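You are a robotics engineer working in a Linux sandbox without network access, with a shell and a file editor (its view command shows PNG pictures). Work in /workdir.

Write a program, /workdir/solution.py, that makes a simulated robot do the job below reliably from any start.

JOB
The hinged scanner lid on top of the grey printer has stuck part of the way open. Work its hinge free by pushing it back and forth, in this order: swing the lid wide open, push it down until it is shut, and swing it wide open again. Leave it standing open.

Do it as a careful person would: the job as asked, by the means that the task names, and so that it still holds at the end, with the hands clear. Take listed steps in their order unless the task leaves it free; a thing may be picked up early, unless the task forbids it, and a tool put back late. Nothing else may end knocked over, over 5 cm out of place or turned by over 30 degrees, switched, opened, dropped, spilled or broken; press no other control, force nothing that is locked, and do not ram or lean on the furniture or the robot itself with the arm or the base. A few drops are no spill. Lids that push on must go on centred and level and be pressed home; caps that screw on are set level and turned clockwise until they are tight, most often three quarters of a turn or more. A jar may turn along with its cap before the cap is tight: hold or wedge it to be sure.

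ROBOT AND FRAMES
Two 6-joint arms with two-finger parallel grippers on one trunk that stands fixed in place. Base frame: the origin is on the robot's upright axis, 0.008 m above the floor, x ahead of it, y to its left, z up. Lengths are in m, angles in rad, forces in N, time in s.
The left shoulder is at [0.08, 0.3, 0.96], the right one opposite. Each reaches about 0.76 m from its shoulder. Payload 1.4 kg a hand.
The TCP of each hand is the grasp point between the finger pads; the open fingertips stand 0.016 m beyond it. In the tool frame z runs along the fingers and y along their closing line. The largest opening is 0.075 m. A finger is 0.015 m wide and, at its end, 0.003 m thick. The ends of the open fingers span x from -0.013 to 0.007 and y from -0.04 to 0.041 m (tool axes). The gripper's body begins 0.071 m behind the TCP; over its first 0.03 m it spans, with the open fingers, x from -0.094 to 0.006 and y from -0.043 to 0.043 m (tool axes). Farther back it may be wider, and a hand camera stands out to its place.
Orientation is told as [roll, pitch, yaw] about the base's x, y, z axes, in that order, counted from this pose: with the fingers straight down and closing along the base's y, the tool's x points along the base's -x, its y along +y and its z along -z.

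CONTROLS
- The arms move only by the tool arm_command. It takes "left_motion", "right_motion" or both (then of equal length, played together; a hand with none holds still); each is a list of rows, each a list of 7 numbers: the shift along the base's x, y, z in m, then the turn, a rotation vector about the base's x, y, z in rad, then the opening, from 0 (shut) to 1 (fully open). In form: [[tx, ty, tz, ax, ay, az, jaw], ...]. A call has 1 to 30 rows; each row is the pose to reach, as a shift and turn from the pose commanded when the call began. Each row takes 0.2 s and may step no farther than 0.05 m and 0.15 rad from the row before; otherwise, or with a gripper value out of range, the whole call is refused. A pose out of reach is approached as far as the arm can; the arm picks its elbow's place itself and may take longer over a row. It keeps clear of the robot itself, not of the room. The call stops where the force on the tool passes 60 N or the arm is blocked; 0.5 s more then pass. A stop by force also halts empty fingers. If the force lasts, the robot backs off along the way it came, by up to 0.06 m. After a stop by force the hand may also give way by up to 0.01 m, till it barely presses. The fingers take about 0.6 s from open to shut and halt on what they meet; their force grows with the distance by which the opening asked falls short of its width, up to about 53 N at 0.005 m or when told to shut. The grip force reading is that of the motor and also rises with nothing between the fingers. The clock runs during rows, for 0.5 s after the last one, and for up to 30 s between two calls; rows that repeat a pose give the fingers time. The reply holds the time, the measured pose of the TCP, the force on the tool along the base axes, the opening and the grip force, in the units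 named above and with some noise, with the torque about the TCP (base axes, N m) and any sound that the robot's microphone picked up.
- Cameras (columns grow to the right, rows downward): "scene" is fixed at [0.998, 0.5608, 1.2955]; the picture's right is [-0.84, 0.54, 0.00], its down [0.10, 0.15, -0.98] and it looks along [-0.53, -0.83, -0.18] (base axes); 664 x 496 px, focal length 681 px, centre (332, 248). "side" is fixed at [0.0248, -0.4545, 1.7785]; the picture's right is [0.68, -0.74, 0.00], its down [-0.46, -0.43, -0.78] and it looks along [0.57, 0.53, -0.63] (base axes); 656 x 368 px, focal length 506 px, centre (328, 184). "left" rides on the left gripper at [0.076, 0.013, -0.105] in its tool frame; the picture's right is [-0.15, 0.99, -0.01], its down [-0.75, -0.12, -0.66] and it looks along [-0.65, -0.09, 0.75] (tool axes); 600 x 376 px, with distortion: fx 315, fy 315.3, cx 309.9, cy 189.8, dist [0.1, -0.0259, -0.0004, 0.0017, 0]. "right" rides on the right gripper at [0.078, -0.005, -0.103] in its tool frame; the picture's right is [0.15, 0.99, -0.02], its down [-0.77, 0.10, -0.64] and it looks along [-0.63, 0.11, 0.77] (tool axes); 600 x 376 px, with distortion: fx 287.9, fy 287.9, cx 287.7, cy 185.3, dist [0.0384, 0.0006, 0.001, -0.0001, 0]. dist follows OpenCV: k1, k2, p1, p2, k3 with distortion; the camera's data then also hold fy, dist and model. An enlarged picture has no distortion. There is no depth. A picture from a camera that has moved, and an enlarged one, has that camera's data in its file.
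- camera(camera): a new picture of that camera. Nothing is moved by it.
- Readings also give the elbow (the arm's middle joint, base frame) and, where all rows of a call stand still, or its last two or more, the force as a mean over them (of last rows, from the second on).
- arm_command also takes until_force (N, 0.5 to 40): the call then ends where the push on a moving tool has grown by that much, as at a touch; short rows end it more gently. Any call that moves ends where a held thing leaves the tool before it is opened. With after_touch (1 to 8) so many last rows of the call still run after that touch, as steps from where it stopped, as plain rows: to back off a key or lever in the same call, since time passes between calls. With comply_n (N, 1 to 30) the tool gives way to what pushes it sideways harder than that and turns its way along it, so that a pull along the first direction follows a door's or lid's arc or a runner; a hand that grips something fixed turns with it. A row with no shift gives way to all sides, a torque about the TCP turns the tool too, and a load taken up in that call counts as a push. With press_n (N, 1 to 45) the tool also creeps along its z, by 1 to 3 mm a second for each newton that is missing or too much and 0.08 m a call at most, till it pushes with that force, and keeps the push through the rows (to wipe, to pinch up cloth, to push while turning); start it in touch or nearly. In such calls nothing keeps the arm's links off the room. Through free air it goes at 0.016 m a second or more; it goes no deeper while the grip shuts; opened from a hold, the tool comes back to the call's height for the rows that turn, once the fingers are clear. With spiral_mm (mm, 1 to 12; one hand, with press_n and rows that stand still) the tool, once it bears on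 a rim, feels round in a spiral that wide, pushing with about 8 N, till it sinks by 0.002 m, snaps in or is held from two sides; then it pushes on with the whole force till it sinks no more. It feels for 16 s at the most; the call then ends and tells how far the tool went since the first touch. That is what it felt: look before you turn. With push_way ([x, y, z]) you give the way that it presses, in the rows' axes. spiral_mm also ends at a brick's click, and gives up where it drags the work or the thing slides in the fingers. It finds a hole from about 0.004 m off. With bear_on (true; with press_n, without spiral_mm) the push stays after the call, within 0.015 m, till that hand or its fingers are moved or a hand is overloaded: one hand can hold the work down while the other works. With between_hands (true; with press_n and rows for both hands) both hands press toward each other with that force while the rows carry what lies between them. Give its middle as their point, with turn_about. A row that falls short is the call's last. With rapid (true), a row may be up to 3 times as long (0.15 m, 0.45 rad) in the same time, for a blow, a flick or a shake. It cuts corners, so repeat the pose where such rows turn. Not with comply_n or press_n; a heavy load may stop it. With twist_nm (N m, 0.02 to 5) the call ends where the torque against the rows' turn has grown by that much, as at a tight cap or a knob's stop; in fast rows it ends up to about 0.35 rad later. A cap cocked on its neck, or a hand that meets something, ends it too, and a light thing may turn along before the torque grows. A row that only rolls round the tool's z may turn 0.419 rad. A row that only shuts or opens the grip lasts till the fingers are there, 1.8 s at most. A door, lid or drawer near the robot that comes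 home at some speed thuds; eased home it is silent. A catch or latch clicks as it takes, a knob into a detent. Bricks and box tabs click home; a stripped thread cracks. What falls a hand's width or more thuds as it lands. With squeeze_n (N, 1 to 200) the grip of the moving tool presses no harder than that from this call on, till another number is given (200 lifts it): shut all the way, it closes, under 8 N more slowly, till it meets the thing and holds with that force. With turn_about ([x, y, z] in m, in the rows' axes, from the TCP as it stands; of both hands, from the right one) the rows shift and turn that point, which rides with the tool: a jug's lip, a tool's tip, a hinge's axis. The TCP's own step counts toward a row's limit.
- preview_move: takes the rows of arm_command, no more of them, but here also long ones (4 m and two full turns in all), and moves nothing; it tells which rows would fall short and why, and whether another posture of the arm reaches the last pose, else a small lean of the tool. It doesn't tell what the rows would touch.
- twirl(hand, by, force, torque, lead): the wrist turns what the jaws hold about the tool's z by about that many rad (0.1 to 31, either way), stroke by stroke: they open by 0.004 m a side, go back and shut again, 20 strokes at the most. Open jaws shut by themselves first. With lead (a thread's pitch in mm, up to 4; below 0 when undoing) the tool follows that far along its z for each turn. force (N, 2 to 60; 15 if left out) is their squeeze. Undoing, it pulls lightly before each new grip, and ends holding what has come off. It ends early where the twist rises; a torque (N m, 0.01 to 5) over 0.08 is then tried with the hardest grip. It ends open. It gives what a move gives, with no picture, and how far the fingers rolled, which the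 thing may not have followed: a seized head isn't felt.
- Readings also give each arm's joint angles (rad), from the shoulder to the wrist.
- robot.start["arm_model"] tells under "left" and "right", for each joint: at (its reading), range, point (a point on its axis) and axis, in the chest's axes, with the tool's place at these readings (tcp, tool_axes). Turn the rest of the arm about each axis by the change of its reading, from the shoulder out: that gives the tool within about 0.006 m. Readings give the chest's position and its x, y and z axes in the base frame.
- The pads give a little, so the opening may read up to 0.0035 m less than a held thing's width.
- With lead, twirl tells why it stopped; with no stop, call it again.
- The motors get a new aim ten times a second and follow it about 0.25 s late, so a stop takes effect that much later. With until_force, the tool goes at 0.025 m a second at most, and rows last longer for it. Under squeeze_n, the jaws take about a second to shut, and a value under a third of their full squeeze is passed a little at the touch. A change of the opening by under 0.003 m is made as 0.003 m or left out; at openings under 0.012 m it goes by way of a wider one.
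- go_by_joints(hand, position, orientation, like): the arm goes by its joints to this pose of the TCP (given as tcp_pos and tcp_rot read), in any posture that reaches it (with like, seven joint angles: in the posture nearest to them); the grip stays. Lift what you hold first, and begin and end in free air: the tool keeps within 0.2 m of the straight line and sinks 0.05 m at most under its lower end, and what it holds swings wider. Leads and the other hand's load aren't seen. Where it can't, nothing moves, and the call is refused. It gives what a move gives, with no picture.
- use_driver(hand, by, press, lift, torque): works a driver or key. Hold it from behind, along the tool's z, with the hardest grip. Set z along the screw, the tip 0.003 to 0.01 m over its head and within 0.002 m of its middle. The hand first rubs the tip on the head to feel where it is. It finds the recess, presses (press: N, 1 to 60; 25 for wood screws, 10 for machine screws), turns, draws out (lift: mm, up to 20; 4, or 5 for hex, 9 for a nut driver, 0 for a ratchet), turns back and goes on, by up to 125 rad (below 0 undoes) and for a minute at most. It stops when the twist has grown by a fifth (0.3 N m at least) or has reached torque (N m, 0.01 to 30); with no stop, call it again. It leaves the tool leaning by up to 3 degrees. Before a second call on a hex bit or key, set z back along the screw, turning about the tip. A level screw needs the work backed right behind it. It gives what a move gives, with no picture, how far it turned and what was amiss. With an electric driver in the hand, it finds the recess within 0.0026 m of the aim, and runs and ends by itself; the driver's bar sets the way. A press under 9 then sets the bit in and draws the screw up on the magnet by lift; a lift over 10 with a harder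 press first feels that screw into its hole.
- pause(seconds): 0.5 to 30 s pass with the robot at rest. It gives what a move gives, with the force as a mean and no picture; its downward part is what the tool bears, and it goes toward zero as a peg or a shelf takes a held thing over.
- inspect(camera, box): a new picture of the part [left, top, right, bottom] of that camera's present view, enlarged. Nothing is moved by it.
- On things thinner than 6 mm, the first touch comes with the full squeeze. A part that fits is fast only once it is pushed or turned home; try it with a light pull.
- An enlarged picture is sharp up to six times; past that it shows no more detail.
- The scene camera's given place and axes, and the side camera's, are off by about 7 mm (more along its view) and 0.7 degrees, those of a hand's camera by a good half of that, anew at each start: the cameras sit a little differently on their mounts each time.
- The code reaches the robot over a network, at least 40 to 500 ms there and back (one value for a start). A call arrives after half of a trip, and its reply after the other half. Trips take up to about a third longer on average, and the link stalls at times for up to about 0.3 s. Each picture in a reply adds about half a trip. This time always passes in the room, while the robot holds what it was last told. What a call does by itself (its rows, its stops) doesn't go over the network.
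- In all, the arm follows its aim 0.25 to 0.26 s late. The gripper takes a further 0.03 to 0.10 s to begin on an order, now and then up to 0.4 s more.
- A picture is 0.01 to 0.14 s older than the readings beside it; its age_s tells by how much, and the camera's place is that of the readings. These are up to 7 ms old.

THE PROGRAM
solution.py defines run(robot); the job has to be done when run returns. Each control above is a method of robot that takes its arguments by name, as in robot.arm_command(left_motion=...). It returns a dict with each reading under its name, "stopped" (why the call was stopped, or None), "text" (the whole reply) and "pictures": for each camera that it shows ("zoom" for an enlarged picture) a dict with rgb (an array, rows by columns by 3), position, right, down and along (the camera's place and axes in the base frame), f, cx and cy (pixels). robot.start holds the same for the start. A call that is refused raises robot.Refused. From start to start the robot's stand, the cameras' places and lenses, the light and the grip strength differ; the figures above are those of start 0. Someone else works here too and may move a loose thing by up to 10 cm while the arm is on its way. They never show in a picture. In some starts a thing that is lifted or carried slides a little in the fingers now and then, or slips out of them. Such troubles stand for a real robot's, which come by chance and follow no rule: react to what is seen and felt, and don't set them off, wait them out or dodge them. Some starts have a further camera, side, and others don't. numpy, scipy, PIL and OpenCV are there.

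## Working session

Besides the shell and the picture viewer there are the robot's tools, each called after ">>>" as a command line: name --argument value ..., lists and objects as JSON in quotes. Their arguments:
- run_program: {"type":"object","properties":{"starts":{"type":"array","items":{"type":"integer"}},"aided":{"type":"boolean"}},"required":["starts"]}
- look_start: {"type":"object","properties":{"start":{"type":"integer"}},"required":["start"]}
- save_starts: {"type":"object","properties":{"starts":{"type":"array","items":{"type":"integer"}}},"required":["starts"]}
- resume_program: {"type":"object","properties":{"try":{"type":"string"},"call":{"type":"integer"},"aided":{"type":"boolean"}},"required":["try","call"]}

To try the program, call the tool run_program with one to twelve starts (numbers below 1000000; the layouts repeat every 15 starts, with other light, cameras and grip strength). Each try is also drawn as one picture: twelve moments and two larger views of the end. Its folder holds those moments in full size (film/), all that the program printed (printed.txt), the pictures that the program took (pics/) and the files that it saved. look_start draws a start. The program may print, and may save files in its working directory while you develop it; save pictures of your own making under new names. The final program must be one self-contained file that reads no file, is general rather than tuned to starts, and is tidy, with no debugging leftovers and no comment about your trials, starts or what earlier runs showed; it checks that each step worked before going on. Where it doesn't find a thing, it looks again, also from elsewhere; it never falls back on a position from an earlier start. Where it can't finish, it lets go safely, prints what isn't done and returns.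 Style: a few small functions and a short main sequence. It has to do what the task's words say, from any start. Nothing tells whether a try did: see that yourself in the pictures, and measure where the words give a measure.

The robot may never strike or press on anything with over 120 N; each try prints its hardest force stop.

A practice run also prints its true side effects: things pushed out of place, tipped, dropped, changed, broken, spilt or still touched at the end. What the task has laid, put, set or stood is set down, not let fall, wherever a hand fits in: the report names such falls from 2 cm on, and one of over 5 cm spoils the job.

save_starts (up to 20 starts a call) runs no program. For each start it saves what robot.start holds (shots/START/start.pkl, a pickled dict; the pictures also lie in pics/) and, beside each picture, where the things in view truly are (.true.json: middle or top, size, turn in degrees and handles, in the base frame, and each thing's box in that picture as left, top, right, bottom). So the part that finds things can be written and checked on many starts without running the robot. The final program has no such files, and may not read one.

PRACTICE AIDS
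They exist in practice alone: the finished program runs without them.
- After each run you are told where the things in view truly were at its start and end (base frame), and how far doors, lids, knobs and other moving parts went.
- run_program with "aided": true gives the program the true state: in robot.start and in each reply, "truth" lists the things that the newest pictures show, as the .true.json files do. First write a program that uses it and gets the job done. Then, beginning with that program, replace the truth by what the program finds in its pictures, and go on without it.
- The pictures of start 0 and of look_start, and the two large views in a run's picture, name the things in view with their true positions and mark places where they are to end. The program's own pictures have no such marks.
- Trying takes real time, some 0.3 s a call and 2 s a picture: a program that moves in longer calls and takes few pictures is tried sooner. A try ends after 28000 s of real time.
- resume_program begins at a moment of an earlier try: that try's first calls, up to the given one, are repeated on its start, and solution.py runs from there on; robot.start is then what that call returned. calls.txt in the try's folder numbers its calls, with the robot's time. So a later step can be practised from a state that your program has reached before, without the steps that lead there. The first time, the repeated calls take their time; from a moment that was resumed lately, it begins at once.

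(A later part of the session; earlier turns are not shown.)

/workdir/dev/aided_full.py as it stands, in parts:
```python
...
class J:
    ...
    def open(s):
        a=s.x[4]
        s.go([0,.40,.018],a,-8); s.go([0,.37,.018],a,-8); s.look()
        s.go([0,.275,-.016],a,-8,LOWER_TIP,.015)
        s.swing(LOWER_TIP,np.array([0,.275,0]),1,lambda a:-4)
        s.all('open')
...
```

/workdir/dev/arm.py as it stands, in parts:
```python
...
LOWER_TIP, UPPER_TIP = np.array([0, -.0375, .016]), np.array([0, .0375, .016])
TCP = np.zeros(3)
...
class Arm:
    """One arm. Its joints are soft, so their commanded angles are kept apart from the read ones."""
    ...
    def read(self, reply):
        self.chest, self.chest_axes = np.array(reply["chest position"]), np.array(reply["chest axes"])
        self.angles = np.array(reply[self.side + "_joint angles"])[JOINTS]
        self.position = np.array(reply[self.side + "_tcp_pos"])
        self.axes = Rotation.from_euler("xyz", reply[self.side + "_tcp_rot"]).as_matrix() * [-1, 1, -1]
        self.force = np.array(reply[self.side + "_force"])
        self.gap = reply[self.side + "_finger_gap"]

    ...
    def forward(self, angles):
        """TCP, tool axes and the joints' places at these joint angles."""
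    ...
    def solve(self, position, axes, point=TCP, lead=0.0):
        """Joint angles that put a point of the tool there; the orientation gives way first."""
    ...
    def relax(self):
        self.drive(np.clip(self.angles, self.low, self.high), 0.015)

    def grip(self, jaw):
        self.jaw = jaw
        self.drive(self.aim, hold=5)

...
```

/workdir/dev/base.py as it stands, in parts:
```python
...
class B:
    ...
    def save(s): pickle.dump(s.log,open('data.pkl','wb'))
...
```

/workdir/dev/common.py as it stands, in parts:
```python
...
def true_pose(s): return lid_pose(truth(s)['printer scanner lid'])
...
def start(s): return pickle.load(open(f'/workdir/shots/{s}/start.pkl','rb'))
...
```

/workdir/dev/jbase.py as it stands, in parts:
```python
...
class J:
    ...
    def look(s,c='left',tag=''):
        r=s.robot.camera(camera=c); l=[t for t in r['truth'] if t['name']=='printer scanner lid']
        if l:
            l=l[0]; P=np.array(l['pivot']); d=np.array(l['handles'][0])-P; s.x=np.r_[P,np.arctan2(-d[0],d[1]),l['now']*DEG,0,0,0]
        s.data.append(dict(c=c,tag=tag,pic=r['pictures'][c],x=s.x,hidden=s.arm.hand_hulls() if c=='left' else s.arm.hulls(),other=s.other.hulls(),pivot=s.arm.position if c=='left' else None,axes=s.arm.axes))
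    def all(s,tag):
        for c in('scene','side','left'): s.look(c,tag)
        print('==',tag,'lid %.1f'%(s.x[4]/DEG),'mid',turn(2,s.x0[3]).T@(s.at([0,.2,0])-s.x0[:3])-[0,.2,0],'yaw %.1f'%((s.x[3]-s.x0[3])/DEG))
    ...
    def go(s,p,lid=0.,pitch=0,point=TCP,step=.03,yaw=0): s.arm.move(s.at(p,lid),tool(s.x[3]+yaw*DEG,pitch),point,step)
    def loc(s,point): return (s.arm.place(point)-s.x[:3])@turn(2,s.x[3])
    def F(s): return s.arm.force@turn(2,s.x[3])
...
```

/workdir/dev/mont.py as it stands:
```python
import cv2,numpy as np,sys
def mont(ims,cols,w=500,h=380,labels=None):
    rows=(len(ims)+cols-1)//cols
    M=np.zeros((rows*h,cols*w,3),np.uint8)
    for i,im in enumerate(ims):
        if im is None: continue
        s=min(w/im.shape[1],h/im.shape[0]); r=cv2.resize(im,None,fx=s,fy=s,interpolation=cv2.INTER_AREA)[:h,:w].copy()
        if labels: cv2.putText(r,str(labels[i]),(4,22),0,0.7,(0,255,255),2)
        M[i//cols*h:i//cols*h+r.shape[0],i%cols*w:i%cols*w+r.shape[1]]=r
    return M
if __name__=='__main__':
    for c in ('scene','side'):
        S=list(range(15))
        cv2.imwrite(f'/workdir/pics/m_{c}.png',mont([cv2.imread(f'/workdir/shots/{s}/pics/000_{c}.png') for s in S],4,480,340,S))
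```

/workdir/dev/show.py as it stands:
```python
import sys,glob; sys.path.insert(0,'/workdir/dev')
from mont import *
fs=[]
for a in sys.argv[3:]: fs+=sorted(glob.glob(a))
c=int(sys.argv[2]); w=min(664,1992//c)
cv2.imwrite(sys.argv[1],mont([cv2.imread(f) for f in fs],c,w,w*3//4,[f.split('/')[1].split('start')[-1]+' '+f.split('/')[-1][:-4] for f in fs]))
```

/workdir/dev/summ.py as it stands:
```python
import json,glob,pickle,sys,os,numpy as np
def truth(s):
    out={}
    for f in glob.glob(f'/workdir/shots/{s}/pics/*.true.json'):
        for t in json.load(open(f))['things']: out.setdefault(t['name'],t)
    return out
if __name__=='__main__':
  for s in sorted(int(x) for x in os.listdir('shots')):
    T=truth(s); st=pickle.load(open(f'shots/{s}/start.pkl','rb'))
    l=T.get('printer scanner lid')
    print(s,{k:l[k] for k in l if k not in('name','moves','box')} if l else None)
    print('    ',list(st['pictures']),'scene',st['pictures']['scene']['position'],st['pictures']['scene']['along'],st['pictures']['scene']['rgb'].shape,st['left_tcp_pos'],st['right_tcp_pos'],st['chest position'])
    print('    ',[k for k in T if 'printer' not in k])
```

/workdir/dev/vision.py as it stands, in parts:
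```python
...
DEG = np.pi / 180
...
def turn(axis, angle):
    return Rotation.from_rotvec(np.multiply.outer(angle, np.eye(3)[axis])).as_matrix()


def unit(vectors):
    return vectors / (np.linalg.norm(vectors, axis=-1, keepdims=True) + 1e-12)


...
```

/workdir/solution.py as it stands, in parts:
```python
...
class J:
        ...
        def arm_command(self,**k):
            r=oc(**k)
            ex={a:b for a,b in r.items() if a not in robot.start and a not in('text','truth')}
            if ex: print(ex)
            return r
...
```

```bash
cd /workdir && python3 dev/show.py /tmp/a.png 2 'runs/008_start5/pics/25[4689]*.png' 'runs/008_start5/pics/260*.png' 'runs/008_start5/pics/054*.png'; python3 - <<'E'
from PIL import Image
import numpy as np
a=np.array(Image.open('/tmp/a.png').convert('RGB'))/255.
Image.fromarray((a**.55*255).astype(np.uint8)).save('/tmp/a.png')
E
```

```text
(no output)
```

View /tmp/a.png

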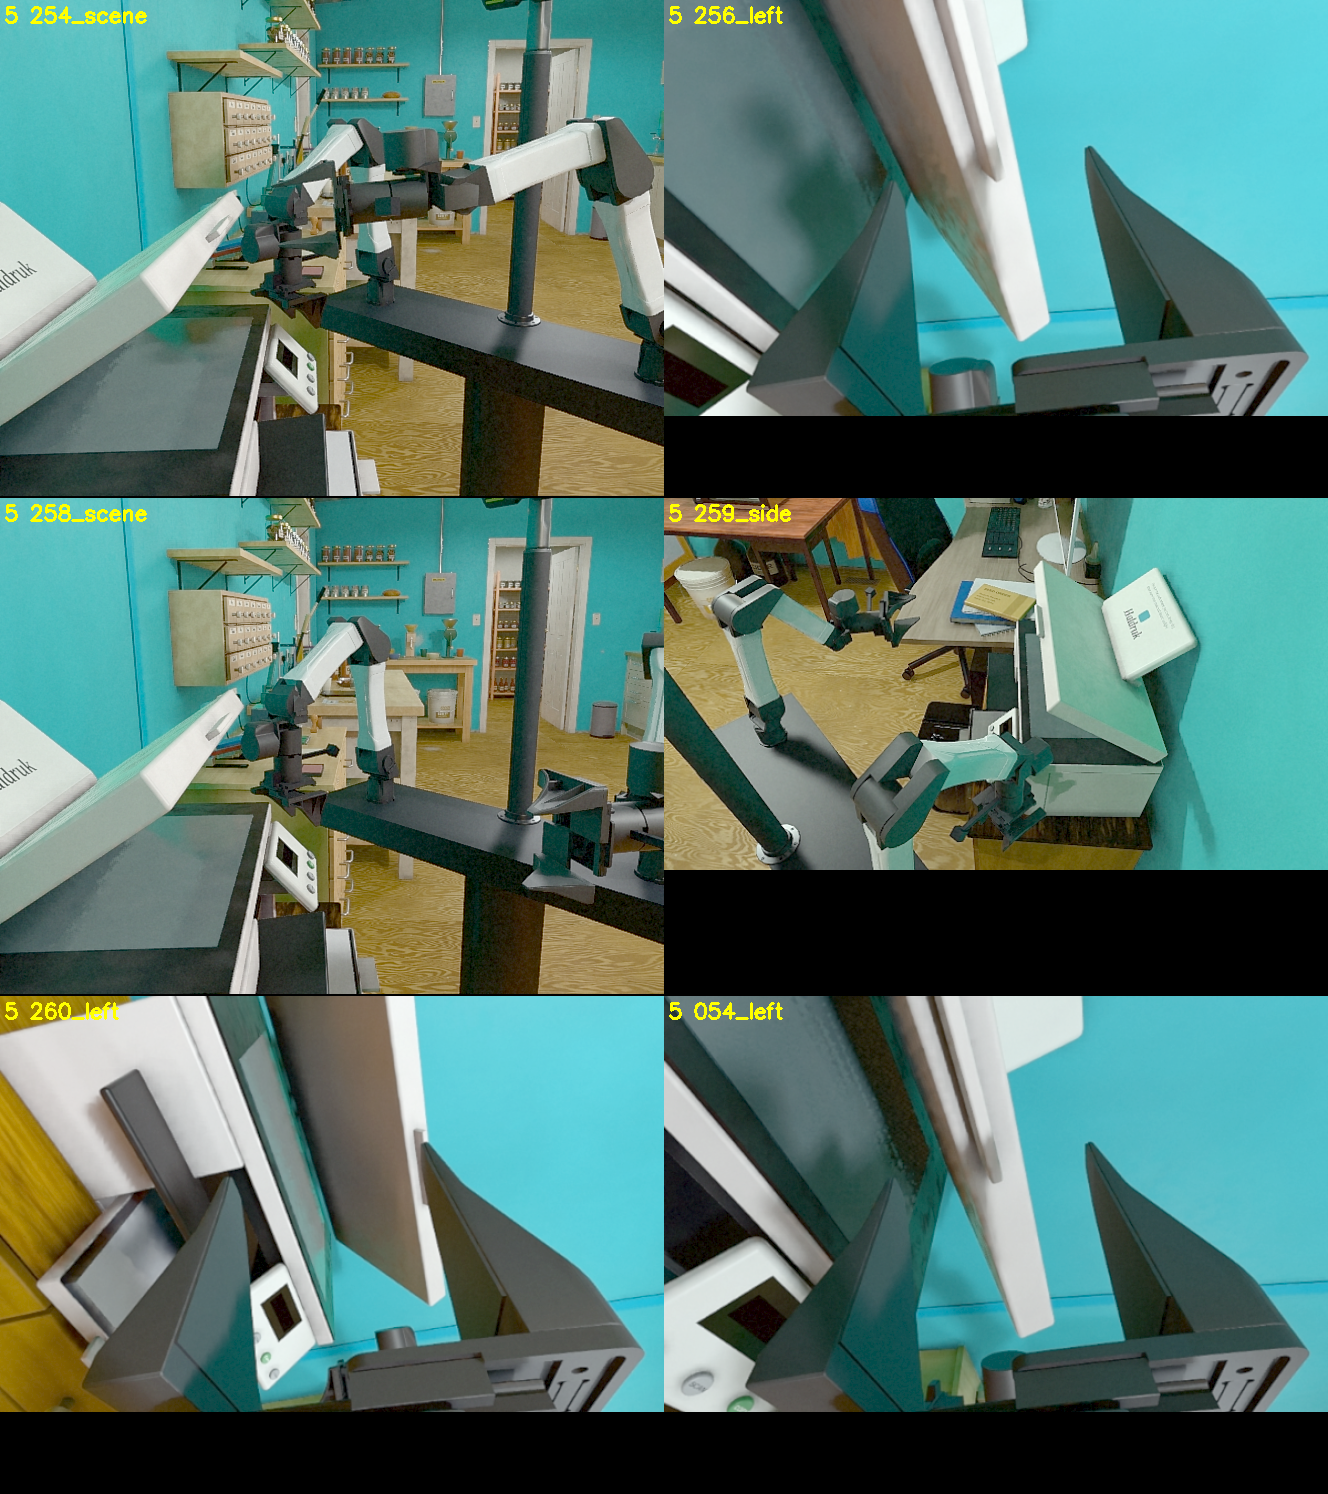

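```bash
cd /workdir && cat > dev/t1.py <<'E'
def run(robot):
    s=J(robot); arm=s.arm
    def cmd(rows,**k):
        r=robot.arm_command(left_motion=rows,**k); arm.read(r); s.look('side')
        print({a:b for a,b in r.items() if a not in robot.start and a not in('text','truth')},r['time_s'])
        print('tip',s.loc(np.array([0,0,.016])),'z',arm.axes[:,2]@turn(2,s.x[3]),'F',np.round(s.F(),1),'lid %.1f'%(s.x[4]/DEG),arm.angles)
    s.go([0,.32,.13],0,-35,TCP,.02); arm.grip(0)
    s.go([0,.29,.075],0,-65,TCP,.02); s.go([0,.29,.066],0,-65,TCP,.02)
    cmd([[0,0,0,0,0,0,0]]*2)
    for n in (15,30,30,40,40,40):
        cmd([[0,0,0,0,0,0,0]]*15,press_n=n,push_way=[0,0,-1])
    s.all('pressed')
E
cat dev/vision.py dev/arm.py dev/jbase.py dev/t1.py > solution.py
```

```text
(no output)
```

>>> resume_program --try "008_start5" --call 131 --aided true

```text
start 5: the program ran to its end; ended at 196 s after 23 calls; force stops 1, the hardest at 67 N; side effects: printer lid is still touched; picture: runs/012_start5/film.png
truly, at the start (base frame, m): printer scanner lid middle [0.792, -0.183, 1.032], turned to 13.3 degrees (shut 0.0, open 36.0); printer clean button middle [0.448, -0.177, 0.868], slid to -0.0 (shut 0.0, open 0.003); printer copy button middle [0.477, -0.149, 0.868], slid to -0.0 (shut 0.0, open 0.003); printer scan button middle [0.509, -0.118, 0.868], slid to -0.0 (shut 0.0, open 0.003); printer power button middle [0.542, -0.086, 0.868], slid to -0.0 (shut 0.0, open 0.003); dresser top right drawer middle [0.546, -0.181, 0.594], slid to 0.0 (shut 0.0, open 0.304); paper stack middle [0.632, -0.108, 0.749], turned -136.0 degrees; printer paper tray middle [0.64, -0.116, 0.737], slid to 0.0 (shut 0.0, open 0.17); shredder mode dial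 middle [0.536, 0.287, 0.465], turned to 0.0 degrees (shut 0.0, open 120.0)
truly, at the end (base frame, m): printer scanner lid middle [0.766, -0.159, 1.001], turned to -0.0 degrees (shut 0.0, open 36.0); printer clean button middle [0.432, -0.178, 0.868], slid to -0.0 (shut 0.0, open 0.003); printer copy button middle [0.459, -0.149, 0.868], slid to -0.0 (shut 0.0, open 0.003); printer middle [0.724, -0.137, 0.841], turned -133.0 degrees; printer power button middle [0.52, -0.083, 0.868], slid to -0.0 (shut 0.0, open 0.003); printer scan button middle [0.49, -0.116, 0.868], slid to -0.0 (shut 0.0, open 0.003); paper stack middle [0.611, -0.099, 0.749], turned -133.0 degrees; printer paper tray middle [0.619, -0.107, 0.737], slid to 0.001 (shut 0.0, open 0.17); dresser top right drawer middle [0.546, -0.181, 0.594], slid to 0.0 (shut 0.0, open 0.304)
truly, parts that move: printer scanner lid turns from 0 (shut) to 36 (open) degrees: 13.3 at the start, -0 to 13.3 on the way, -0 at the end; printer clean button slides from 0 (shut) to 3 (open) mm: -0 at the start, -0 to -0 on the way, -0 at the end; printer copy button slides from 0 (shut) to 3 (open) mm: -0 at the start, -0 to -0 on the way, -0 at the end; printer scan button slides from 0 (shut) to 3 (open) mm: -0 at the start, -0 to -0 on the way, -0 at the end; printer power button slides from 0 (shut) to 3 (open) mm: -0 at the start, -0 to -0 on the way, -0 at the end; dresser top right drawer slides from 0 (shut) to 304 (open) mm: 0 at the start, 0 to 0 on the way, 0 at the end; printer paper tray slides from 0 (shut) to 170 (open) mm: 0 at the start, 0 to 1 on the way, 1 at the end; shredder mode dial turns from 0 (shut) to 120 (open) degrees: 0 at the start, 0 to 0 on the way, 0 at the end
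{'left_mean force': [-3.42, 2.61, -0.45], 'right_mean force': [-0.06, -0.6, -0.24]} 175.5
tip [-0.001  0.28   0.052] z [ 0.04  -0.747 -0.664] F [-0.9  4.8 -1.1] lid 2.5 [ 0.6    1.063  0.367  0.869  1.496 -1.761]
{'left_mean force': [6.08, -3.93, 6.9], 'right_mean force': [0.09, -0.26, 0.12]} 179.2
tip [0.002 0.259 0.046] z [ 0.066 -0.85  -0.523] F [ 0.7 -6.5  8.2] lid 2.3 [ 0.604  0.904  0.848  0.372  1.508 -1.772]
{'left_mean force': [-3.52, 2.97, 13.38], 'right_mean force': [0.06, -0.26, -0.05]} 182.8
tip [0.002 0.246 0.045] z [ 0.06  -0.916 -0.396] F [-1.7 13.6 15.9] lid 1.8 [ 0.602  0.89   1.009  0.08   1.492 -1.765]
{'left_mean force': [-17.47, 14.8, 21.71], 'right_mean force': [-0.05, -0.06, -0.01], 'heard': 'click'} 186.5
tip [-0.     0.232  0.033] z [-0.007 -0.949 -0.315] F [-1.  28.9 23.3] lid -0.0 [ 0.588  0.939  1.044 -0.087  1.408 -1.723]
{'left_mean force': [-25.48, 22.77, 26.47], 'right_mean force': [0.01, -0.11, -0.07], 'stops so far': '1, the hardest at 67 N', 'stopped in row 7 (left hand)': 'the force on the tool passed its limit at 67 N (the readings are from after the stop); the commanded pose is now the measured one'} 188.4
tip [0.001 0.221 0.056] z [-0.026 -0.982 -0.185] F [-1.8  9.2 -0.3] lid -0.0 [ 0.581  0.963  1.033 -0.236  1.375 -1.682]
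{'left_mean force': [-17.87, 11.81, 10.57], 'right_mean force': [-0.22, 0.0, -0.04], 'stops so far': '1, the hardest at 67 N'} 192.0
tip [0.002 0.222 0.063] z [-0.02  -0.997 -0.069] F [-6.6 36.2 13.8] lid -0.0 [ 0.579  0.979  1.101 -0.438  1.379 -1.672]
{'left_mean force': [-34.94, 23.61, 16.1], 'right_mean force': [-0.36, -0.02, 0.05], 'stops so far': '1, the hardest at 67 N'} 195.7
tip [-0.001  0.235  0.084] z [-0.039 -0.965  0.259] F [-7.3 41.9 16.4] lid -0.0 [ 0.579  1.141  1.047 -0.887  1.368 -1.627]
== pressed lid -0.0 mid [ 0.002 -0.018  0.   ] yaw 0.3
```

```bash
cd /workdir && tail -24 runs/012_start5/calls.txt | tr '\n' ';'; python3 - <<'E'
import pickle,numpy as np
np.set_printoptions(precision=3,suppress=True)
s=pickle.load(open('/workdir/shots/5/start.pkl','rb'))
for k,v in s['arm_model']['left'].items(): print(k,np.array(v).tolist())
print([k for k in s])
E
```

```text
131 165.7 s arm_command;132 165.8 s camera;133 165.9 s camera;134 168.5 s arm_command;135 170.8 s arm_command;136 173.4 s arm_command;137 174.6 s arm_command;138 175.5 s arm_command;139 175.6 s camera;140 179.2 s arm_command;141 179.2 s camera;142 182.8 s arm_command;143 182.9 s camera;144 186.5 s arm_command;145 186.5 s camera;146 188.4 s arm_command;147 188.4 s camera;148 192.0 s arm_command;149 192.1 s camera;150 195.7 s arm_command;151 195.7 s camera;152 195.8 s camera;153 195.9 s camera;154 196.0 s camera;at [0.00524, 0.466, 0.0, 1.62839, 1.04877, 1.56364, -0.00471]
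range [[-2.58309, 3.01942], [-1.53589, 2.05949], [0.0, 0.0], [0.03491, 3.05433], [-1.53589, 1.53589], [0.03491, 3.10669], [-2.05949, 2.05949]]
point [[0.06, 0.3, -0.0409], [0.08, 0.2999, 0.0], [0.08, 0.2999, 0.0], [0.1986, 0.2992, 0.2358], [0.4408, 0.298, 0.1653], [0.4802, 0.2978, 0.0912], [0.4406, 0.2977, 0.056]]
axis [[0.0, 0.0, -1.0], [0.0053, 1.0, 0.0], [0.0, 0.0, 0.0], [0.0053, 1.0, 0.0], [0.0053, 1.0, 0.0], [1.0, -0.0053, -0.0018], [0.0018, 0.0072, 1.0]]
slides [False, False, False, False, False, False, False]
tcp [0.3964, 0.2972, -0.0749]
tool_axes [[-1.0, 0.01, 0.0017], [0.0099, 0.9999, -0.0072], [-0.0018, -0.0072, -1.0]]
['stopped', 'text', 'time_s', 'left_tcp_pos', 'left_tcp_rot', 'left_force', 'left_ft_torque', 'left_finger_gap', 'left_gripper_force', 'left_joint angles', 'left_elbow', 'right_tcp_pos', 'right_tcp_rot', 'right_force', 'right_ft_torque', 'right_finger_gap', 'right_gripper_force', 'right_joint angles', 'right_elbow', 'chest position', 'chest axes', 'pictures', 'arm_model']
```

```bash
cd /workdir && cat > dev/t1.py <<'E'
def spy(s,robot):
    oc=robot.arm_command
    class W:
        start=robot.start
        def arm_command(self,**k):
            r=oc(**k)
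            ex={a:b for a,b in r.items() if a not in robot.start and a not in('text','truth') and 'mean' not in a or a=='heard'}
            if ex: print(ex)
            return r
    s.arm.robot=s.other.robot=W()
def run(robot):
    s=J(robot); arm=s.arm; spy(s,robot)
    try:
        r=robot.go_by_joints(hand='left',position=(arm.position+[0,0,.02]).tolist(),orientation=robot.start['left_tcp_rot'],like=robot.start['left_joint angles'])
        arm.read(r); arm.aim=arm.angles; print({a:b for a,b in r.items() if a not in robot.start},r['time_s'])
    except robot.Refused as e: print('refused',e); return
    print(s.loc(TCP),s.F()); s.all('relaxed')
    s.go([0,.36,.08],0,-20,TCP,.015); arm.grip(1)
    s.go([0.01,.38,-.01],0,-8,LOWER_TIP); s.look(); s.go([0.01,.345,-.01],0,-8,LOWER_TIP); s.look()
    s.go([0.01,.304,-.008],0,-8,LOWER_TIP,.01); s.all('under')
    for i in range(30):
        p=s.loc(LOWER_TIP)
        s.go([0.01,.305,p[2]+(.006 if i<3 else .02)],0,-8,LOWER_TIP,.008); s.look('side')
        print('tip',s.loc(LOWER_TIP),'F',np.round(s.F(),1),'lead',np.round(arm.aim-arm.angles,2)[1:4],'j4 %.2f'%arm.angles[3],'lid %.1f'%(s.x[4]/DEG))
        if s.F()[2]<-42 or s.x[4]>4*DEG: break
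    arm.relax(); s.all('ajar')
E
cat dev/vision.py dev/arm.py dev/jbase.py dev/t1.py > solution.py
```

```text
(no output)
```

>>> resume_program --try "012_start5" --call 144 --aided true

```text
start 5: the program crashed; ended at 220 s after 45 calls; force stops 0; side effects: printer lid is still touched; picture: runs/013_start5/film.png
truly, at the start (base frame, m): printer scanner lid middle [0.792, -0.183, 1.032], turned to 13.3 degrees (shut 0.0, open 36.0); printer clean button middle [0.448, -0.177, 0.868], slid to -0.0 (shut 0.0, open 0.003); printer copy button middle [0.477, -0.149, 0.868], slid to -0.0 (shut 0.0, open 0.003); printer scan button middle [0.509, -0.118, 0.868], slid to -0.0 (shut 0.0, open 0.003); printer power button middle [0.542, -0.086, 0.868], slid to -0.0 (shut 0.0, open 0.003); dresser top right drawer middle [0.546, -0.181, 0.594], slid to 0.0 (shut 0.0, open 0.304); paper stack middle [0.632, -0.108, 0.749], turned -136.0 degrees; printer paper tray middle [0.64, -0.116, 0.737], slid to 0.0 (shut 0.0, open 0.17); shredder mode dial middle [0.536, 0.287, 0.465], turned to 0.0 degrees (shut 0.0, open 120.0)
truly, at the end (base frame, m): printer scanner lid middle [0.751, -0.149, 1.001], turned to 0.0 degrees (shut 0.0, open 36.0); printer power button middle [0.506, -0.072, 0.868], slid to -0.0 (shut 0.0, open 0.003); printer scan button middle [0.475, -0.105, 0.868], slid to -0.0 (shut 0.0, open 0.003); printer copy button middle [0.444, -0.138, 0.868], slid to -0.0 (shut 0.0, open 0.003); printer middle [0.71, -0.126, 0.841], turned -133.0 degrees; paper stack middle [0.597, -0.089, 0.749], turned -133.0 degrees; printer paper tray middle [0.605, -0.096, 0.737], slid to 0.0007 (shut 0.0, open 0.17); dresser top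 right drawer middle [0.546, -0.181, 0.594], slid to 0.0 (shut 0.0, open 0.304)
truly, parts that move: printer scanner lid turns from 0 (shut) to 36 (open) degrees: 13.3 at the start, -0 to 13.3 on the way, 0 at the end; printer clean button slides from 0 (shut) to 3 (open) mm: -0 at the start, -0 to -0 on the way, -0 at the end; printer copy button slides from 0 (shut) to 3 (open) mm: -0 at the start, -0 to -0 on the way, -0 at the end; printer scan button slides from 0 (shut) to 3 (open) mm: -0 at the start, -0 to -0 on the way, -0 at the end; printer power button slides from 0 (shut) to 3 (open) mm: -0 at the start, -0 to -0 on the way, -0 at the end; dresser top right drawer slides from 0 (shut) to 304 (open) mm: 0 at the start, 0 to 0 on the way, 0 at the end; printer paper tray slides from 0 (shut) to 170 (open) mm: 0 at the start, 0 to 0.7 on the way, 0.7 at the end; shredder mode dial turns from 0 (shut) to 120 (open) degrees: 0 at the start, 0 to 0 on the way, 0 at the end
  0.1] lead [ 0.01 -0.01  0.01] j4 -0.64 lid -0.0
tip [ 0.01   0.304 -0.007] F [-0.5  1.9 -0.4] lead [ 0.01 -0.01  0.  ] j4 -0.62 lid -0.0
tip [ 0.01   0.305 -0.007] F [-0.2 -0.3 -3. ] lead [-0.   -0.   -0.01] j4 -0.61 lid -0.0
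tip [0.01  0.306 0.003] F [ 0.4  1.  -2.8] lead [-0.01 -0.   -0.03] j4 -0.56 lid -0.0
tip [0.009 0.306 0.005] F [ 0.3 -0.7 -4.5] lead [-0.03 -0.01 -0.04] j4 -0.54 lid -0.0
tip [0.009 0.307 0.006] F [ 2.  -2.9 -6.8] lead [-0.05 -0.02 -0.06] j4 -0.52 lid -0.0
tip [0.01  0.308 0.007] F [ 1.8 -4.2 -8.8] lead [-0.06 -0.02 -0.09] j4 -0.50 lid 0.0
tip [0.009 0.308 0.008] F [ 2.4 -6.4 -9.6] lead [-0.08 -0.03 -0.12] j4 -0.50 lid 0.0
tip [0.009 0.309 0.009] F [  2.2  -9.7 -11.2] lead [-0.09 -0.03 -0.16] j4 -0.50 lid 0.0
tip [0.009 0.308 0.01 ] F [  2.   -7.2 -12. ] lead [-0.1  -0.04 -0.19] j4 -0.50 lid 0.0
tip [0.01  0.309 0.01 ] F [  2.2  -7.6 -13.9] lead [-0.11 -0.04 -0.22] j4 -0.50 lid 0.1
tip [0.01  0.308 0.012] F [  2.5 -11.4 -16.7] lead [-0.12 -0.05 -0.25] j4 -0.49 lid 0.1
tip [0.009 0.308 0.012] F [  1.7  -4.9 -16.8] lead [-0.14 -0.06 -0.28] j4 -0.49 lid 0.1
tip [0.01  0.308 0.013] F [  2.7  -9.9 -19.1] lead [-0.15 -0.06 -0.31] j4 -0.49 lid 0.1
{'stops so far': 1, 'stopped in row 4 (left hand)': 'the arm was blocked (hand on something outside); the commanded pose is now the measured one'}
Traceback (most recent call last):
  File "solution.py", line 366, in run
    s.go([0.01,.305,p[2]+(.006 if i<3 else .02)],0,-8,LOWER_TIP,.008); s.look('side')
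    ~~~~^^^^^^^^^^^^^^^^^^^^^^^^^^^^^^^^^^^^^^^^^^^^^^^^^^^^^^^^^^^^^
  File "solution.py", line 320, in go
    def go(s,p,lid=0.,pitch=0,point=TCP,step=.03,yaw=0): s.arm.move(s.at(p,lid),tool(s.x[3]+yaw*DEG,pitch),point,step)
                                                         ~~~~~~~~~~^^^^^^^^^^^^^^^^^^^^^^^^^^^^^^^^^^^^^^^^^^^^^^^^^^^
  File "solution.py", line 278, in move
    self.drive(self.solve(position, axes, point, lead) + lead, step)
    ~~~~~~~~~~^^^^^^^^^^^^^^^^^^^^^^^^^^^^^^^^^^^^^^^^^^^^^^^^^^^^^^
  File "solution.py", line 273, in drive
    raise Failure(f"the arm was stopped ({reply['stopped']})")
<run_path>.Failure: the arm was stopped (stopped in row 4 (left hand): the arm was blocked (hand on something outside); the commanded pose is now the measured one)
```

```bash
cd /workdir && tail -46 runs/013_start5/calls.txt | tr '\n' ';'; head -5 runs/013_start5/printed.txt | cut -c1-400
```

```text
144 186.5 s arm_command;145 186.5 s camera;146 186.7 s camera;147 187.6 s go_by_joints;148 187.6 s camera;149 187.7 s camera;150 187.8 s camera;151 190.8 s arm_command;152 192.6 s arm_command;153 195.2 s arm_command;154 195.2 s camera;155 196.7 s arm_command;156 196.7 s camera;157 198.5 s arm_command;158 198.6 s camera;159 198.7 s camera;160 198.7 s camera;161 199.8 s arm_command;162 199.8 s camera;163 200.8 s arm_command;164 200.9 s camera;165 201.9 s arm_command;166 201.9 s camera;167 203.3 s arm_command;168 203.4 s camera;169 204.8 s arm_command;170 204.8 s camera;171 206.2 s arm_command;172 206.3 s camera;173 207.7 s arm_command;174 207.8 s camera;175 209.2 s arm_command;176 209.2 s camera;177 210.6 s arm_command;178 210.7 s camera;179 212.1 s arm_command;180 212.2 s camera;181 213.6 s arm_command;182 213.6 s camera;183 215.0 s arm_command;184 215.1 s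 camera;185 216.5 s arm_command;186 216.5 s camera;187 217.9 s arm_command;188 218.0 s camera;189 219.9 s arm_command;{} 187.6
[0.001 0.248 0.051] [-1.721 12.085 -1.1  ]
== relaxed lid -0.0 mid [0. 0. 0.] yaw 0.0
== under lid -0.0 mid [0. 0. 0.] yaw 0.0
tip [ 0.01   0.306 -0.008] F [-0.   3.8  0.1] lead [ 0.01 -0.01  0.01] j4 -0.64 lid -0.0
```

```bash
cd /workdir && cat > dev/spy.py <<'E'
EXTRA={}
def spy(s,robot):
    oc=robot.arm_command
    class W:
        start=robot.start
        def arm_command(self,**k):
            r=oc(**k,**EXTRA); s.r=r
            ex={a:b for a,b in r.items() if a not in robot.start and a not in('text','truth') and 'mean' not in a or a=='heard'}
            if ex: print(ex)
            return r
    s.arm.robot=s.other.robot=W()
def sync(s,arm,dz=0):
    r=s.robot.go_by_joints(hand=arm.side,position=(arm.position+[0,0,dz]).tolist(),orientation=s.r[arm.side+'_tcp_rot'],like=s.r[arm.side+'_joint angles'])
    arm.read(r); arm.aim=arm.angles
E
cat > dev/t1.py <<'E'
def run(robot):
    s=J(robot); arm=s.arm; spy(s,robot)
    arm.aim=arm.angles+[.01,-.15,-.06,-.31,-.01,-.06]
    for i in range(14):
        p=s.loc(LOWER_TIP)
        EXTRA.update(press_n=float(18+1.5*i),push_way=[0,0,1])
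        s.go([0.01,.306,p[2]+.02],0,-8,LOWER_TIP,.008); s.look('side')
        print('tip',s.loc(LOWER_TIP),'F',np.round(s.F(),1),'lead',np.round(arm.aim-arm.angles,2)[1:4],'j4 %.2f'%arm.angles[3],'lid %.1f'%(s.x[4]/DEG),s.x[2],s.r['time_s'])
        if s.F()[2]<-42 or s.x[4]>4*DEG: break
    EXTRA.clear()
    sync(s,arm); s.all('ajar')
E
cat dev/vision.py dev/arm.py dev/jbase.py dev/spy.py dev/t1.py > solution.py
```

```text
(no output)
```

>>> resume_program --try "013_start5" --call 187 --aided true

```text
start 5: the program crashed; ended at 220 s after 3 calls; force stops 0; side effects: printer lid is still touched; picture: runs/014_start5/film.png
truly, at the start (base frame, m): printer scanner lid middle [0.792, -0.183, 1.032], turned to 13.3 degrees (shut 0.0, open 36.0); printer clean button middle [0.448, -0.177, 0.868], slid to -0.0 (shut 0.0, open 0.003); printer copy button middle [0.477, -0.149, 0.868], slid to -0.0 (shut 0.0, open 0.003); printer scan button middle [0.509, -0.118, 0.868], slid to -0.0 (shut 0.0, open 0.003); printer power button middle [0.542, -0.086, 0.868], slid to -0.0 (shut 0.0, open 0.003); dresser top right drawer middle [0.546, -0.181, 0.594], slid to 0.0 (shut 0.0, open 0.304); paper stack middle [0.632, -0.108, 0.749], turned -136.0 degrees; printer paper tray middle [0.64, -0.116, 0.737], slid to 0.0 (shut 0.0, open 0.17); shredder mode dial middle [0.536, 0.287, 0.465], turned to 0.0 degrees (shut 0.0, open 120.0)
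truly, at the end (base frame, m): printer scanner lid middle [0.752, -0.149, 1.001], turned to 0.0 degrees (shut 0.0, open 36.0); printer power button middle [0.506, -0.072, 0.868], slid to -0.0 (shut 0.0, open 0.003); printer scan button middle [0.475, -0.105, 0.868], slid to -0.0 (shut 0.0, open 0.003); printer copy button middle [0.444, -0.138, 0.868], slid to -0.0 (shut 0.0, open 0.003); printer middle [0.71, -0.126, 0.841], turned -133.0 degrees; paper stack middle [0.597, -0.089, 0.749], turned -133.0 degrees; printer paper tray middle [0.605, -0.096, 0.737], slid to 0.0007 (shut 0.0, open 0.17); dresser top right drawer middle [0.546, -0.181, 0.594], slid to 0.0 (shut 0.0, open 0.304)
truly, parts that move: printer scanner lid turns from 0 (shut) to 36 (open) degrees: 13.3 at the start, -0 to 13.3 on the way, 0 at the end; printer clean button slides from 0 (shut) to 3 (open) mm: -0 at the start, -0 to -0 on the way, -0 at the end; printer copy button slides from 0 (shut) to 3 (open) mm: -0 at the start, -0 to -0 on the way, -0 at the end; printer scan button slides from 0 (shut) to 3 (open) mm: -0 at the start, -0 to -0 on the way, -0 at the end; printer power button slides from 0 (shut) to 3 (open) mm: -0 at the start, -0 to -0 on the way, -0 at the end; dresser top right drawer slides from 0 (shut) to 304 (open) mm: 0 at the start, 0 to 0 on the way, 0 at the end; printer paper tray slides from 0 (shut) to 170 (open) mm: 0 at the start, 0 to 0.7 on the way, 0.7 at the end; shredder mode dial turns from 0 (shut) to 120 (open) degrees: 0 at the start, 0 to 0 on the way, 0 at the end
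{'stops so far': 1, 'stopped in row 4 (left hand)': 'the arm was blocked (hand on something outside); the commanded pose is now the measured one'}
Traceback (most recent call last):
  File "solution.py", line 364, in run
    s.go([0.01,.306,p[2]+.02],0,-8,LOWER_TIP,.008); s.look('side')
    ~~~~^^^^^^^^^^^^^^^^^^^^^^^^^^^^^^^^^^^^^^^^^^
  File "solution.py", line 320, in go
    def go(s,p,lid=0.,pitch=0,point=TCP,step=.03,yaw=0): s.arm.move(s.at(p,lid),tool(s.x[3]+yaw*DEG,pitch),point,step)
                                                         ~~~~~~~~~~^^^^^^^^^^^^^^^^^^^^^^^^^^^^^^^^^^^^^^^^^^^^^^^^^^^
  File "solution.py", line 278, in move
    self.drive(self.solve(position, axes, point, lead) + lead, step)
    ~~~~~~~~~~^^^^^^^^^^^^^^^^^^^^^^^^^^^^^^^^^^^^^^^^^^^^^^^^^^^^^^
  File "solution.py", line 273, in drive
    raise Failure(f"the arm was stopped ({reply['stopped']})")
<run_path>.Failure: the arm was stopped (stopped in row 4 (left hand): the arm was blocked (hand on something outside); the commanded pose is now the measured one)
```

```bash
cd /workdir && cat > dev/t1.py <<'E'
def run(robot):
    s=J(robot); arm=s.arm; spy(s,robot)
    lead=np.array([.01,-.15,-.06,-.31,-.01,-.06]); arm.aim=arm.angles+lead
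    way=unit(arm.forward(arm.angles+1.35*lead)[0]-arm.forward(arm.aim)[0]); print(way, arm.forward(arm.aim)[0]-arm.position)
    for i in range(10):
        r=arm.robot.arm_command(left_motion=[[0,0,0,0,0,0,1]]*10,press_n=float(19+2*i),push_way=way.tolist()); arm.read(r); s.look('side')
        print('tip',s.loc(LOWER_TIP),'F',np.round(s.F(),1),'pitch %.1f'%(np.arcsin(arm.axes[2,2])/DEG),'j4 %.2f'%arm.angles[3],'lid %.1f'%(s.x[4]/DEG),s.x[2],s.r['time_s'])
        if s.F()[2]<-42 or s.x[4]>4*DEG: break
    sync(s,arm); s.all('ajar')
E
cat dev/vision.py dev/arm.py dev/jbase.py dev/spy.py dev/t1.py > solution.py
```

```text
(no output)
```

>>> resume_program --try "013_start5" --call 187 --aided true

```text
start 5: the program ran to its end; ended at 242 s after 26 calls; force stops 0; side effects: none; picture: runs/015_start5/film.png
truly, at the start (base frame, m): printer scanner lid middle [0.792, -0.183, 1.032], turned to 13.3 degrees (shut 0.0, open 36.0); printer clean button middle [0.448, -0.177, 0.868], slid to -0.0 (shut 0.0, open 0.003); printer copy button middle [0.477, -0.149, 0.868], slid to -0.0 (shut 0.0, open 0.003); printer scan button middle [0.509, -0.118, 0.868], slid to -0.0 (shut 0.0, open 0.003); printer power button middle [0.542, -0.086, 0.868], slid to -0.0 (shut 0.0, open 0.003); dresser top right drawer middle [0.546, -0.181, 0.594], slid to 0.0 (shut 0.0, open 0.304); paper stack middle [0.632, -0.108, 0.749], turned -136.0 degrees; printer paper tray middle [0.64, -0.116, 0.737], slid to 0.0 (shut 0.0, open 0.17); shredder mode dial middle [0.536, 0.287, 0.465], turned to 0.0 degrees (shut 0.0, open 120.0)
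truly, at the end (base frame, m): printer scanner lid middle [0.751, -0.149, 1.001], turned to 0.0 degrees (shut 0.0, open 36.0); printer clean button middle [0.417, -0.167, 0.868], slid to -0.0 (shut 0.0, open 0.003); printer copy button middle [0.444, -0.138, 0.868], slid to -0.0 (shut 0.0, open 0.003); printer scan button middle [0.475, -0.105, 0.868], slid to -0.0 (shut 0.0, open 0.003); printer power button middle [0.506, -0.072, 0.868], slid to -0.0 (shut 0.0, open 0.003); paper stack middle [0.597, -0.089, 0.749], turned -133.0 degrees; printer paper tray middle [0.605, -0.096, 0.737], slid to 0.0007 (shut 0.0, open 0.17); dresser top right drawer middle [0.546, -0.181, 0.594], slid to 0.0 (shut 0.0, open 0.304)
truly, parts that move: printer scanner lid turns from 0 (shut) to 36 (open) degrees: 13.3 at the start, 0 to 13.3 on the way, 0 at the end; printer clean button slides from 0 (shut) to 3 (open) mm: -0 at the start, -0 to -0 on the way, -0 at the end; printer copy button slides from 0 (shut) to 3 (open) mm: -0 at the start, -0 to -0 on the way, -0 at the end; printer scan button slides from 0 (shut) to 3 (open) mm: -0 at the start, -0 to -0 on the way, -0 at the end; printer power button slides from 0 (shut) to 3 (open) mm: -0 at the start, -0 to -0 on the way, -0 at the end; dresser top right drawer slides from 0 (shut) to 304 (open) mm: 0 at the start, 0 to 0 on the way, 0 at the end; printer paper tray slides from 0 (shut) to 170 (open) mm: 0 at the start, 0 to 0.7 on the way, 0.7 at the end; shredder mode dial turns from 0 (shut) to 120 (open) degrees: 0 at the start, 0 to 0 on the way, 0 at the end
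[-0.352  0.173  0.92 ] [-0.026  0.006  0.199]
{'stops so far': 1, 'stopped in row 10 (left hand)': 'the arm was blocked (hand on something outside); the commanded pose is now the measured one'}
tip [0.008 0.314 0.005] F [-0.5  6.5 -1.3] pitch -14.5 j4 -0.39 lid 0.0 0.964 221.2
{'stops so far': 1}
tip [0.004 0.331 0.063] F [ 1.  -1.4 -1.7] pitch -11.9 j4 -0.33 lid 0.0 0.964 223.8
{'stops so far': 1}
tip [-0.003  0.353  0.114] F [ 2.3 -4.  -0.8] pitch -12.4 j4 -0.16 lid 0.0 0.964 226.5
{'stops so far': 1}
tip [-0.01   0.375  0.169] F [ 0.2  0.6 -3.5] pitch -12.5 j4 0.03 lid 0.0 0.964 229.2
{'stops so far': 1}
tip [-0.016  0.396  0.224] F [ 1.3  0.8 -3.3] pitch -12.5 j4 0.24 lid 0.0 0.964 231.8
{'stops so far': 1}
tip [-0.023  0.42   0.286] F [-0.7  1.  -2.9] pitch -11.8 j4 0.47 lid 0.0 0.964 234.5
{'stops so far': 1}
tip [-0.031  0.446  0.349] F [-0.1  6.8 -9.4] pitch -11.1 j4 0.79 lid 0.0 0.964 237.1
{'left hand out of reach, approached as far as the arm can': 'row 4 (row 4: the arm is stretched; short by 0.0 m and 0.0 rad)', 'stops so far': 1}
tip [-0.033  0.455  0.367] F [ 0.4  2.1 -1. ] pitch -11.1 j4 1.01 lid 0.0 0.964 238.6
{'left hand out of reach, approached as far as the arm can': 'row 1 (row 1: the arm is stretched; short by 0.0 m and 0.0 rad)', 'stops so far': 1}
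tip [-0.034  0.456  0.369] F [ 1.1  1.9 -0.8] pitch -10.8 j4 1.02 lid 0.0 0.964 239.4
{'left hand out of reach, approached as far as the arm can': 'row 1 (row 1: the arm is stretched; short by 0.0 m and 0.0 rad)', 'stops so far': 1}
tip [-0.035  0.457  0.369] F [-0.1  2.6 -1.3] pitch -11.0 j4 1.03 lid 0.0 0.964 240.4
== ajar lid 0.0 mid [0. 0. 0.] yaw 0.0
```

```bash
cd /workdir && cat > dev/t1.py <<'E'
def path(arm,aims):
    p0,r0,_=arm.forward(arm.aim)
    rows=[np.r_[p-p0,Rotation.from_matrix(r@r0.T).as_rotvec(),arm.jaw].tolist() for p,r,_ in map(arm.forward,aims)]
    r=arm.robot.arm_command(**{arm.side+'_motion':rows}); arm.read(r); arm.aim=arm.angles if r['stopped'] else aims[-1]; return r['stopped']
def run(robot):
    s=J(robot); arm=s.arm; spy(s,robot)
    lead=np.array([.01,-.15,-.06,-.31,-.01,-.06]); q=arm.angles; arm.aim=q+lead
    d=np.array([0,-.15,-.105,-.42,0,-.07])
    for k in (.15,.3,.45,.6,.75,.9):
        st=path(arm,[q+lead+f*d for f in [*np.linspace(0,k,7)[1:],k,k,*np.linspace(k,0,7)[1:],0,0]]); s.look('side')
        print(k,'tip',s.loc(LOWER_TIP),'F',np.round(s.F(),1),'pitch %.1f'%(np.arcsin(arm.axes[2,2])/DEG),'j4 %.2f'%arm.angles[3],'lid %.1f'%(s.x[4]/DEG),s.x[2],s.r['time_s'])
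        if st or s.x[4]>4*DEG: break
    sync(s,arm); s.all('ajar')
E
cat dev/vision.py dev/arm.py dev/jbase.py dev/spy.py dev/t1.py > solution.py
```

```text
(no output)
```

>>> resume_program --try "013_start5" --call 187 --aided true

```text
start 5: the program ran to its end; ended at 231 s after 12 calls; force stops 0; side effects: none; picture: runs/016_start5/film.png
truly, at the start (base frame, m): printer scanner lid middle [0.792, -0.183, 1.032], turned to 13.3 degrees (shut 0.0, open 36.0); printer clean button middle [0.448, -0.177, 0.868], slid to -0.0 (shut 0.0, open 0.003); printer copy button middle [0.477, -0.149, 0.868], slid to -0.0 (shut 0.0, open 0.003); printer scan button middle [0.509, -0.118, 0.868], slid to -0.0 (shut 0.0, open 0.003); printer power button middle [0.542, -0.086, 0.868], slid to -0.0 (shut 0.0, open 0.003); dresser top right drawer middle [0.546, -0.181, 0.594], slid to 0.0 (shut 0.0, open 0.304); paper stack middle [0.632, -0.108, 0.749], turned -136.0 degrees; printer paper tray middle [0.64, -0.116, 0.737], slid to 0.0 (shut 0.0, open 0.17); shredder mode dial middle [0.536, 0.287, 0.465], turned to 0.0 degrees (shut 0.0, open 120.0)
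truly, at the end (base frame, m): printer scanner lid middle [0.769, -0.165, 1.051], turned to 21.9 degrees (shut 0.0, open 36.0); printer clean button middle [0.417, -0.167, 0.868], slid to -0.0 (shut 0.0, open 0.003); printer copy button middle [0.444, -0.138, 0.868], slid to -0.0 (shut 0.0, open 0.003); printer scan button middle [0.475, -0.105, 0.868], slid to -0.0 (shut 0.0, open 0.003); printer power button middle [0.506, -0.072, 0.868], slid to -0.0 (shut 0.0, open 0.003); paper stack middle [0.597, -0.089, 0.749], turned -133.0 degrees; printer paper tray middle [0.605, -0.096, 0.737], slid to 0.0007 (shut 0.0, open 0.17); dresser top right drawer middle [0.546, -0.181, 0.594], slid to 0.0 (shut 0.0, open 0.304); printer middle [0.71, -0.126, 0.841], turned -133.0 degrees
truly, parts that move: printer scanner lid turns from 0 (shut) to 36 (open) degrees: 13.3 at the start, 0.1 to 21.9 on the way, 21.9 at the end; printer clean button slides from 0 (shut) to 3 (open) mm: -0 at the start, -0 to -0 on the way, -0 at the end; printer copy button slides from 0 (shut) to 3 (open) mm: -0 at the start, -0 to -0 on the way, -0 at the end; printer scan button slides from 0 (shut) to 3 (open) mm: -0 at the start, -0 to -0 on the way, -0 at the end; printer power button slides from 0 (shut) to 3 (open) mm: -0 at the start, -0 to -0 on the way, -0 at the end; dresser top right drawer slides from 0 (shut) to 304 (open) mm: 0 at the start, 0 to 0 on the way, 0 at the end; printer paper tray slides from 0 (shut) to 170 (open) mm: 0 at the start, 0 to 0.7 on the way, 0.7 at the end; shredder mode dial turns from 0 (shut) to 120 (open) degrees: 0 at the start, 0 to 0 on the way, 0 at the end
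0.15 tip [0.01  0.309 0.013] F [  2.6 -10.8 -18.6] pitch -10.8 j4 -0.48 lid 0.2 0.964 221.9
0.3 tip [0.01  0.308 0.014] F [  1.8  -6.4 -19.2] pitch -10.9 j4 -0.48 lid 0.2 0.964 225.7
0.45 tip [0.007 0.317 0.246] F [-0.1  0.1  1.7] pitch 20.8 j4 -0.80 lid 21.9 0.964 229.6
== ajar lid 21.9 mid [ 0. -0.  0.] yaw -0.1
```

```bash
cd /workdir && cat dev/common.py | head -30; cat > dev/post.py <<'E'
import sys; sys.path.insert(0,'dev')
exec(open('dev/vision.py').read()); exec(open('dev/arm.py').read())
import common
np.set_printoptions(precision=2,suppress=True,linewidth=200)
def tool(yaw,pitch): return turn(2,yaw)@turn(0,np.pi/2-pitch*DEG)
K=np.array([80,80,80,10,10,10.])
class R: pass
def lead(arm,q,F,pt):
    f=lambda q:(lambda p,r,_:p+r@pt)(*arm.forward(q))
    return np.array([(f(q+d)-f(q))/1e-4 for d in np.eye(6)*1e-4])@F/K
for yaw in (0,20,30,38):
  for pitch in (-8,-18):
    out=[]
    for n in (5,7,3,12,6,13):
        r=R(); r.start=common.start(n); arm=Arm(r,'left'); P,y,_=common.true_pose(n)[:3]
        pos=P+turn(2,y)@[.02,.348,.01]
        arm.angles=np.array([.5,.6,1,-.5,1.5,-1.57]); q=arm.solve(pos,tool(y-yaw*DEG,pitch),LOWER_TIP)
        l=lead(arm,q,np.array([0,0,38.]),LOWER_TIP)
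        out.append('%d: j4 %.2f>%.2f j6 %.2f>%.2f d%.2f'%(n,q[3],q[3]+l[3],q[5],q[5]+l[5],np.linalg.norm(arm.forward(q+l)[0]-arm.forward(q)[0])))
    print(yaw,pitch,' | '.join(out))
E
python3 dev/post.py
```

```text
import numpy as np,pickle,json,glob,cv2,sys
sys.path.insert(0,'/workdir/dev'); sys.path.insert(0,'/workdir')
from summ import truth
from mont import mont
np.set_printoptions(precision=4,suppress=True,linewidth=170)
def lid_pose(l):
    P=np.array(l['pivot']); d=np.array(l['handles'][0])-P
    yaw=np.arctan2(-d[0],d[1])
    return P,yaw,np.radians(l['now'])
def true_pose(s): return lid_pose(truth(s)['printer scanner lid'])
def Rz(a): return np.array([[np.cos(a),-np.sin(a),0],[np.sin(a),np.cos(a),0],[0,0,1]])
def Rx(a): return np.array([[1,0,0],[0,np.cos(a),-np.sin(a)],[0,np.sin(a),np.cos(a)]])
def start(s): return pickle.load(open(f'/workdir/shots/{s}/start.pkl','rb'))
def ray(p,uv):
    d=p['along']+p['right']*(uv[0]-p['cx'])/p['f']+p['down']*(uv[1]-p['cy'])/p['f']
    return p['position'],d/np.linalg.norm(d)
def tri(rs):
    A=sum(np.eye(3)-np.outer(d,d) for o,d in rs); b=sum((np.eye(3)-np.outer(d,d))@o for o,d in rs)
    return np.linalg.solve(A,b)
0 -8 5: j4 -0.57>-1.53 j6 -1.62>-1.78 d0.51 | 7: j4 -0.62>-1.58 j6 -1.62>-1.78 d0.49 | 3: j4 -0.67>-1.63 j6 -1.62>-1.78 d0.47 | 12: j4 -0.72>-1.68 j6 -1.62>-1.79 d0.46 | 6: j4 -0.74>-1.69 j6 -1.65>-1.81 d0.44 | 13: j4 -0.80>-1.76 j6 -1.62>-1.78 d0.44
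0 -18 5: j4 -0.21>-1.11 j6 -1.67>-1.83 d0.51 | 7: j4 -0.26>-1.16 j6 -1.67>-1.83 d0.50 | 3: j4 -0.31>-1.21 j6 -1.67>-1.83 d0.48 | 12: j4 -0.35>-1.26 j6 -1.68>-1.84 d0.47 | 6: j4 -0.37>-1.25 j6 -1.73>-1.89 d0.45 | 13: j4 -0.43>-1.34 j6 -1.67>-1.83 d0.45
20 -8 5: j4 -0.46>-1.32 j6 -1.71>-1.88 d0.46 | 7: j4 -0.51>-1.37 j6 -1.71>-1.88 d0.44 | 3: j4 -0.56>-1.41 j6 -1.72>-1.88 d0.42 | 12: j4 -0.60>-1.44 j6 -1.73>-1.89 d0.41 | 6: j4 -0.58>-1.36 j6 -1.77>-1.94 d0.37 | 13: j4 -0.69>-1.54 j6 -1.72>-1.89 d0.39
20 -18 5: j4 -0.04>-0.85 j6 -1.86>-2.02 d0.47 | 7: j4 -0.09>-0.90 j6 -1.87>-2.03 d0.45 | 3: j4 -0.14>-0.94 j6 -1.88>-2.04 d0.43 | 12: j4 -0.17>-0.97 j6 -1.89>-2.05 d0.42 | 6: j4 -0.17>-0.92 j6 -1.94>-2.10 d0.38 | 13: j4 -0.27>-1.07 j6 -1.88>-2.04 d0.40
30 -8 5: j4 -0.32>-1.09 j6 -1.79>-1.96 d0.42 | 7: j4 -0.37>-1.13 j6 -1.80>-1.96 d0.40 | 3: j4 -0.42>-1.17 j6 -1.81>-1.97 d0.38 | 12: j4 -0.46>-1.19 j6 -1.82>-1.99 d0.36 | 6: j4 -0.37>-1.03 j6 -1.91>-2.08 d0.32 | 13: j4 -0.56>-1.30 j6 -1.81>-1.98 d0.34
30 -18 5: j4 0.07>-0.67 j6 -1.94>-2.10 d0.43 | 7: j4 -0.00>-0.74 j6 -1.94>-2.10 d0.41 | 3: j4 -0.07>-0.80 j6 -1.94>-2.10 d0.39 | 12: j4 -0.13>-0.85 j6 -1.94>-2.10 d0.38 | 6: j4 -0.20>-0.88 j6 -1.94>-2.10 d0.34 | 13: j4 -0.22>-0.94 j6 -1.94>-2.10 d0.36
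38 -8 5: j4 -0.13>-0.80 j6 -1.90>-2.06 d0.38 | 7: j4 -0.18>-0.84 j6 -1.91>-2.08 d0.36 | 3: j4 -0.23>-0.88 j6 -1.93>-2.10 d0.34 | 12: j4 -0.28>-0.91 j6 -1.94>-2.11 d0.32 | 6: j4 -0.33>-0.90 j6 -1.94>-2.10 d0.29 | 13: j4 -0.37>-1.01 j6 -1.94>-2.10 d0.30
38 -18 5: j4 0.06>-0.62 j6 -1.94>-2.10 d0.40 | 7: j4 -0.02>-0.70 j6 -1.94>-2.10 d0.38 | 3: j4 -0.10>-0.77 j6 -1.94>-2.10 d0.36 | 12: j4 -0.16>-0.82 j6 -1.94>-2.10 d0.34 | 6: j4 -0.25>-0.86 j6 -1.94>-2.10 d0.31 | 13: j4 -0.25>-0.92 j6 -1.94>-2.10 d0.33
```

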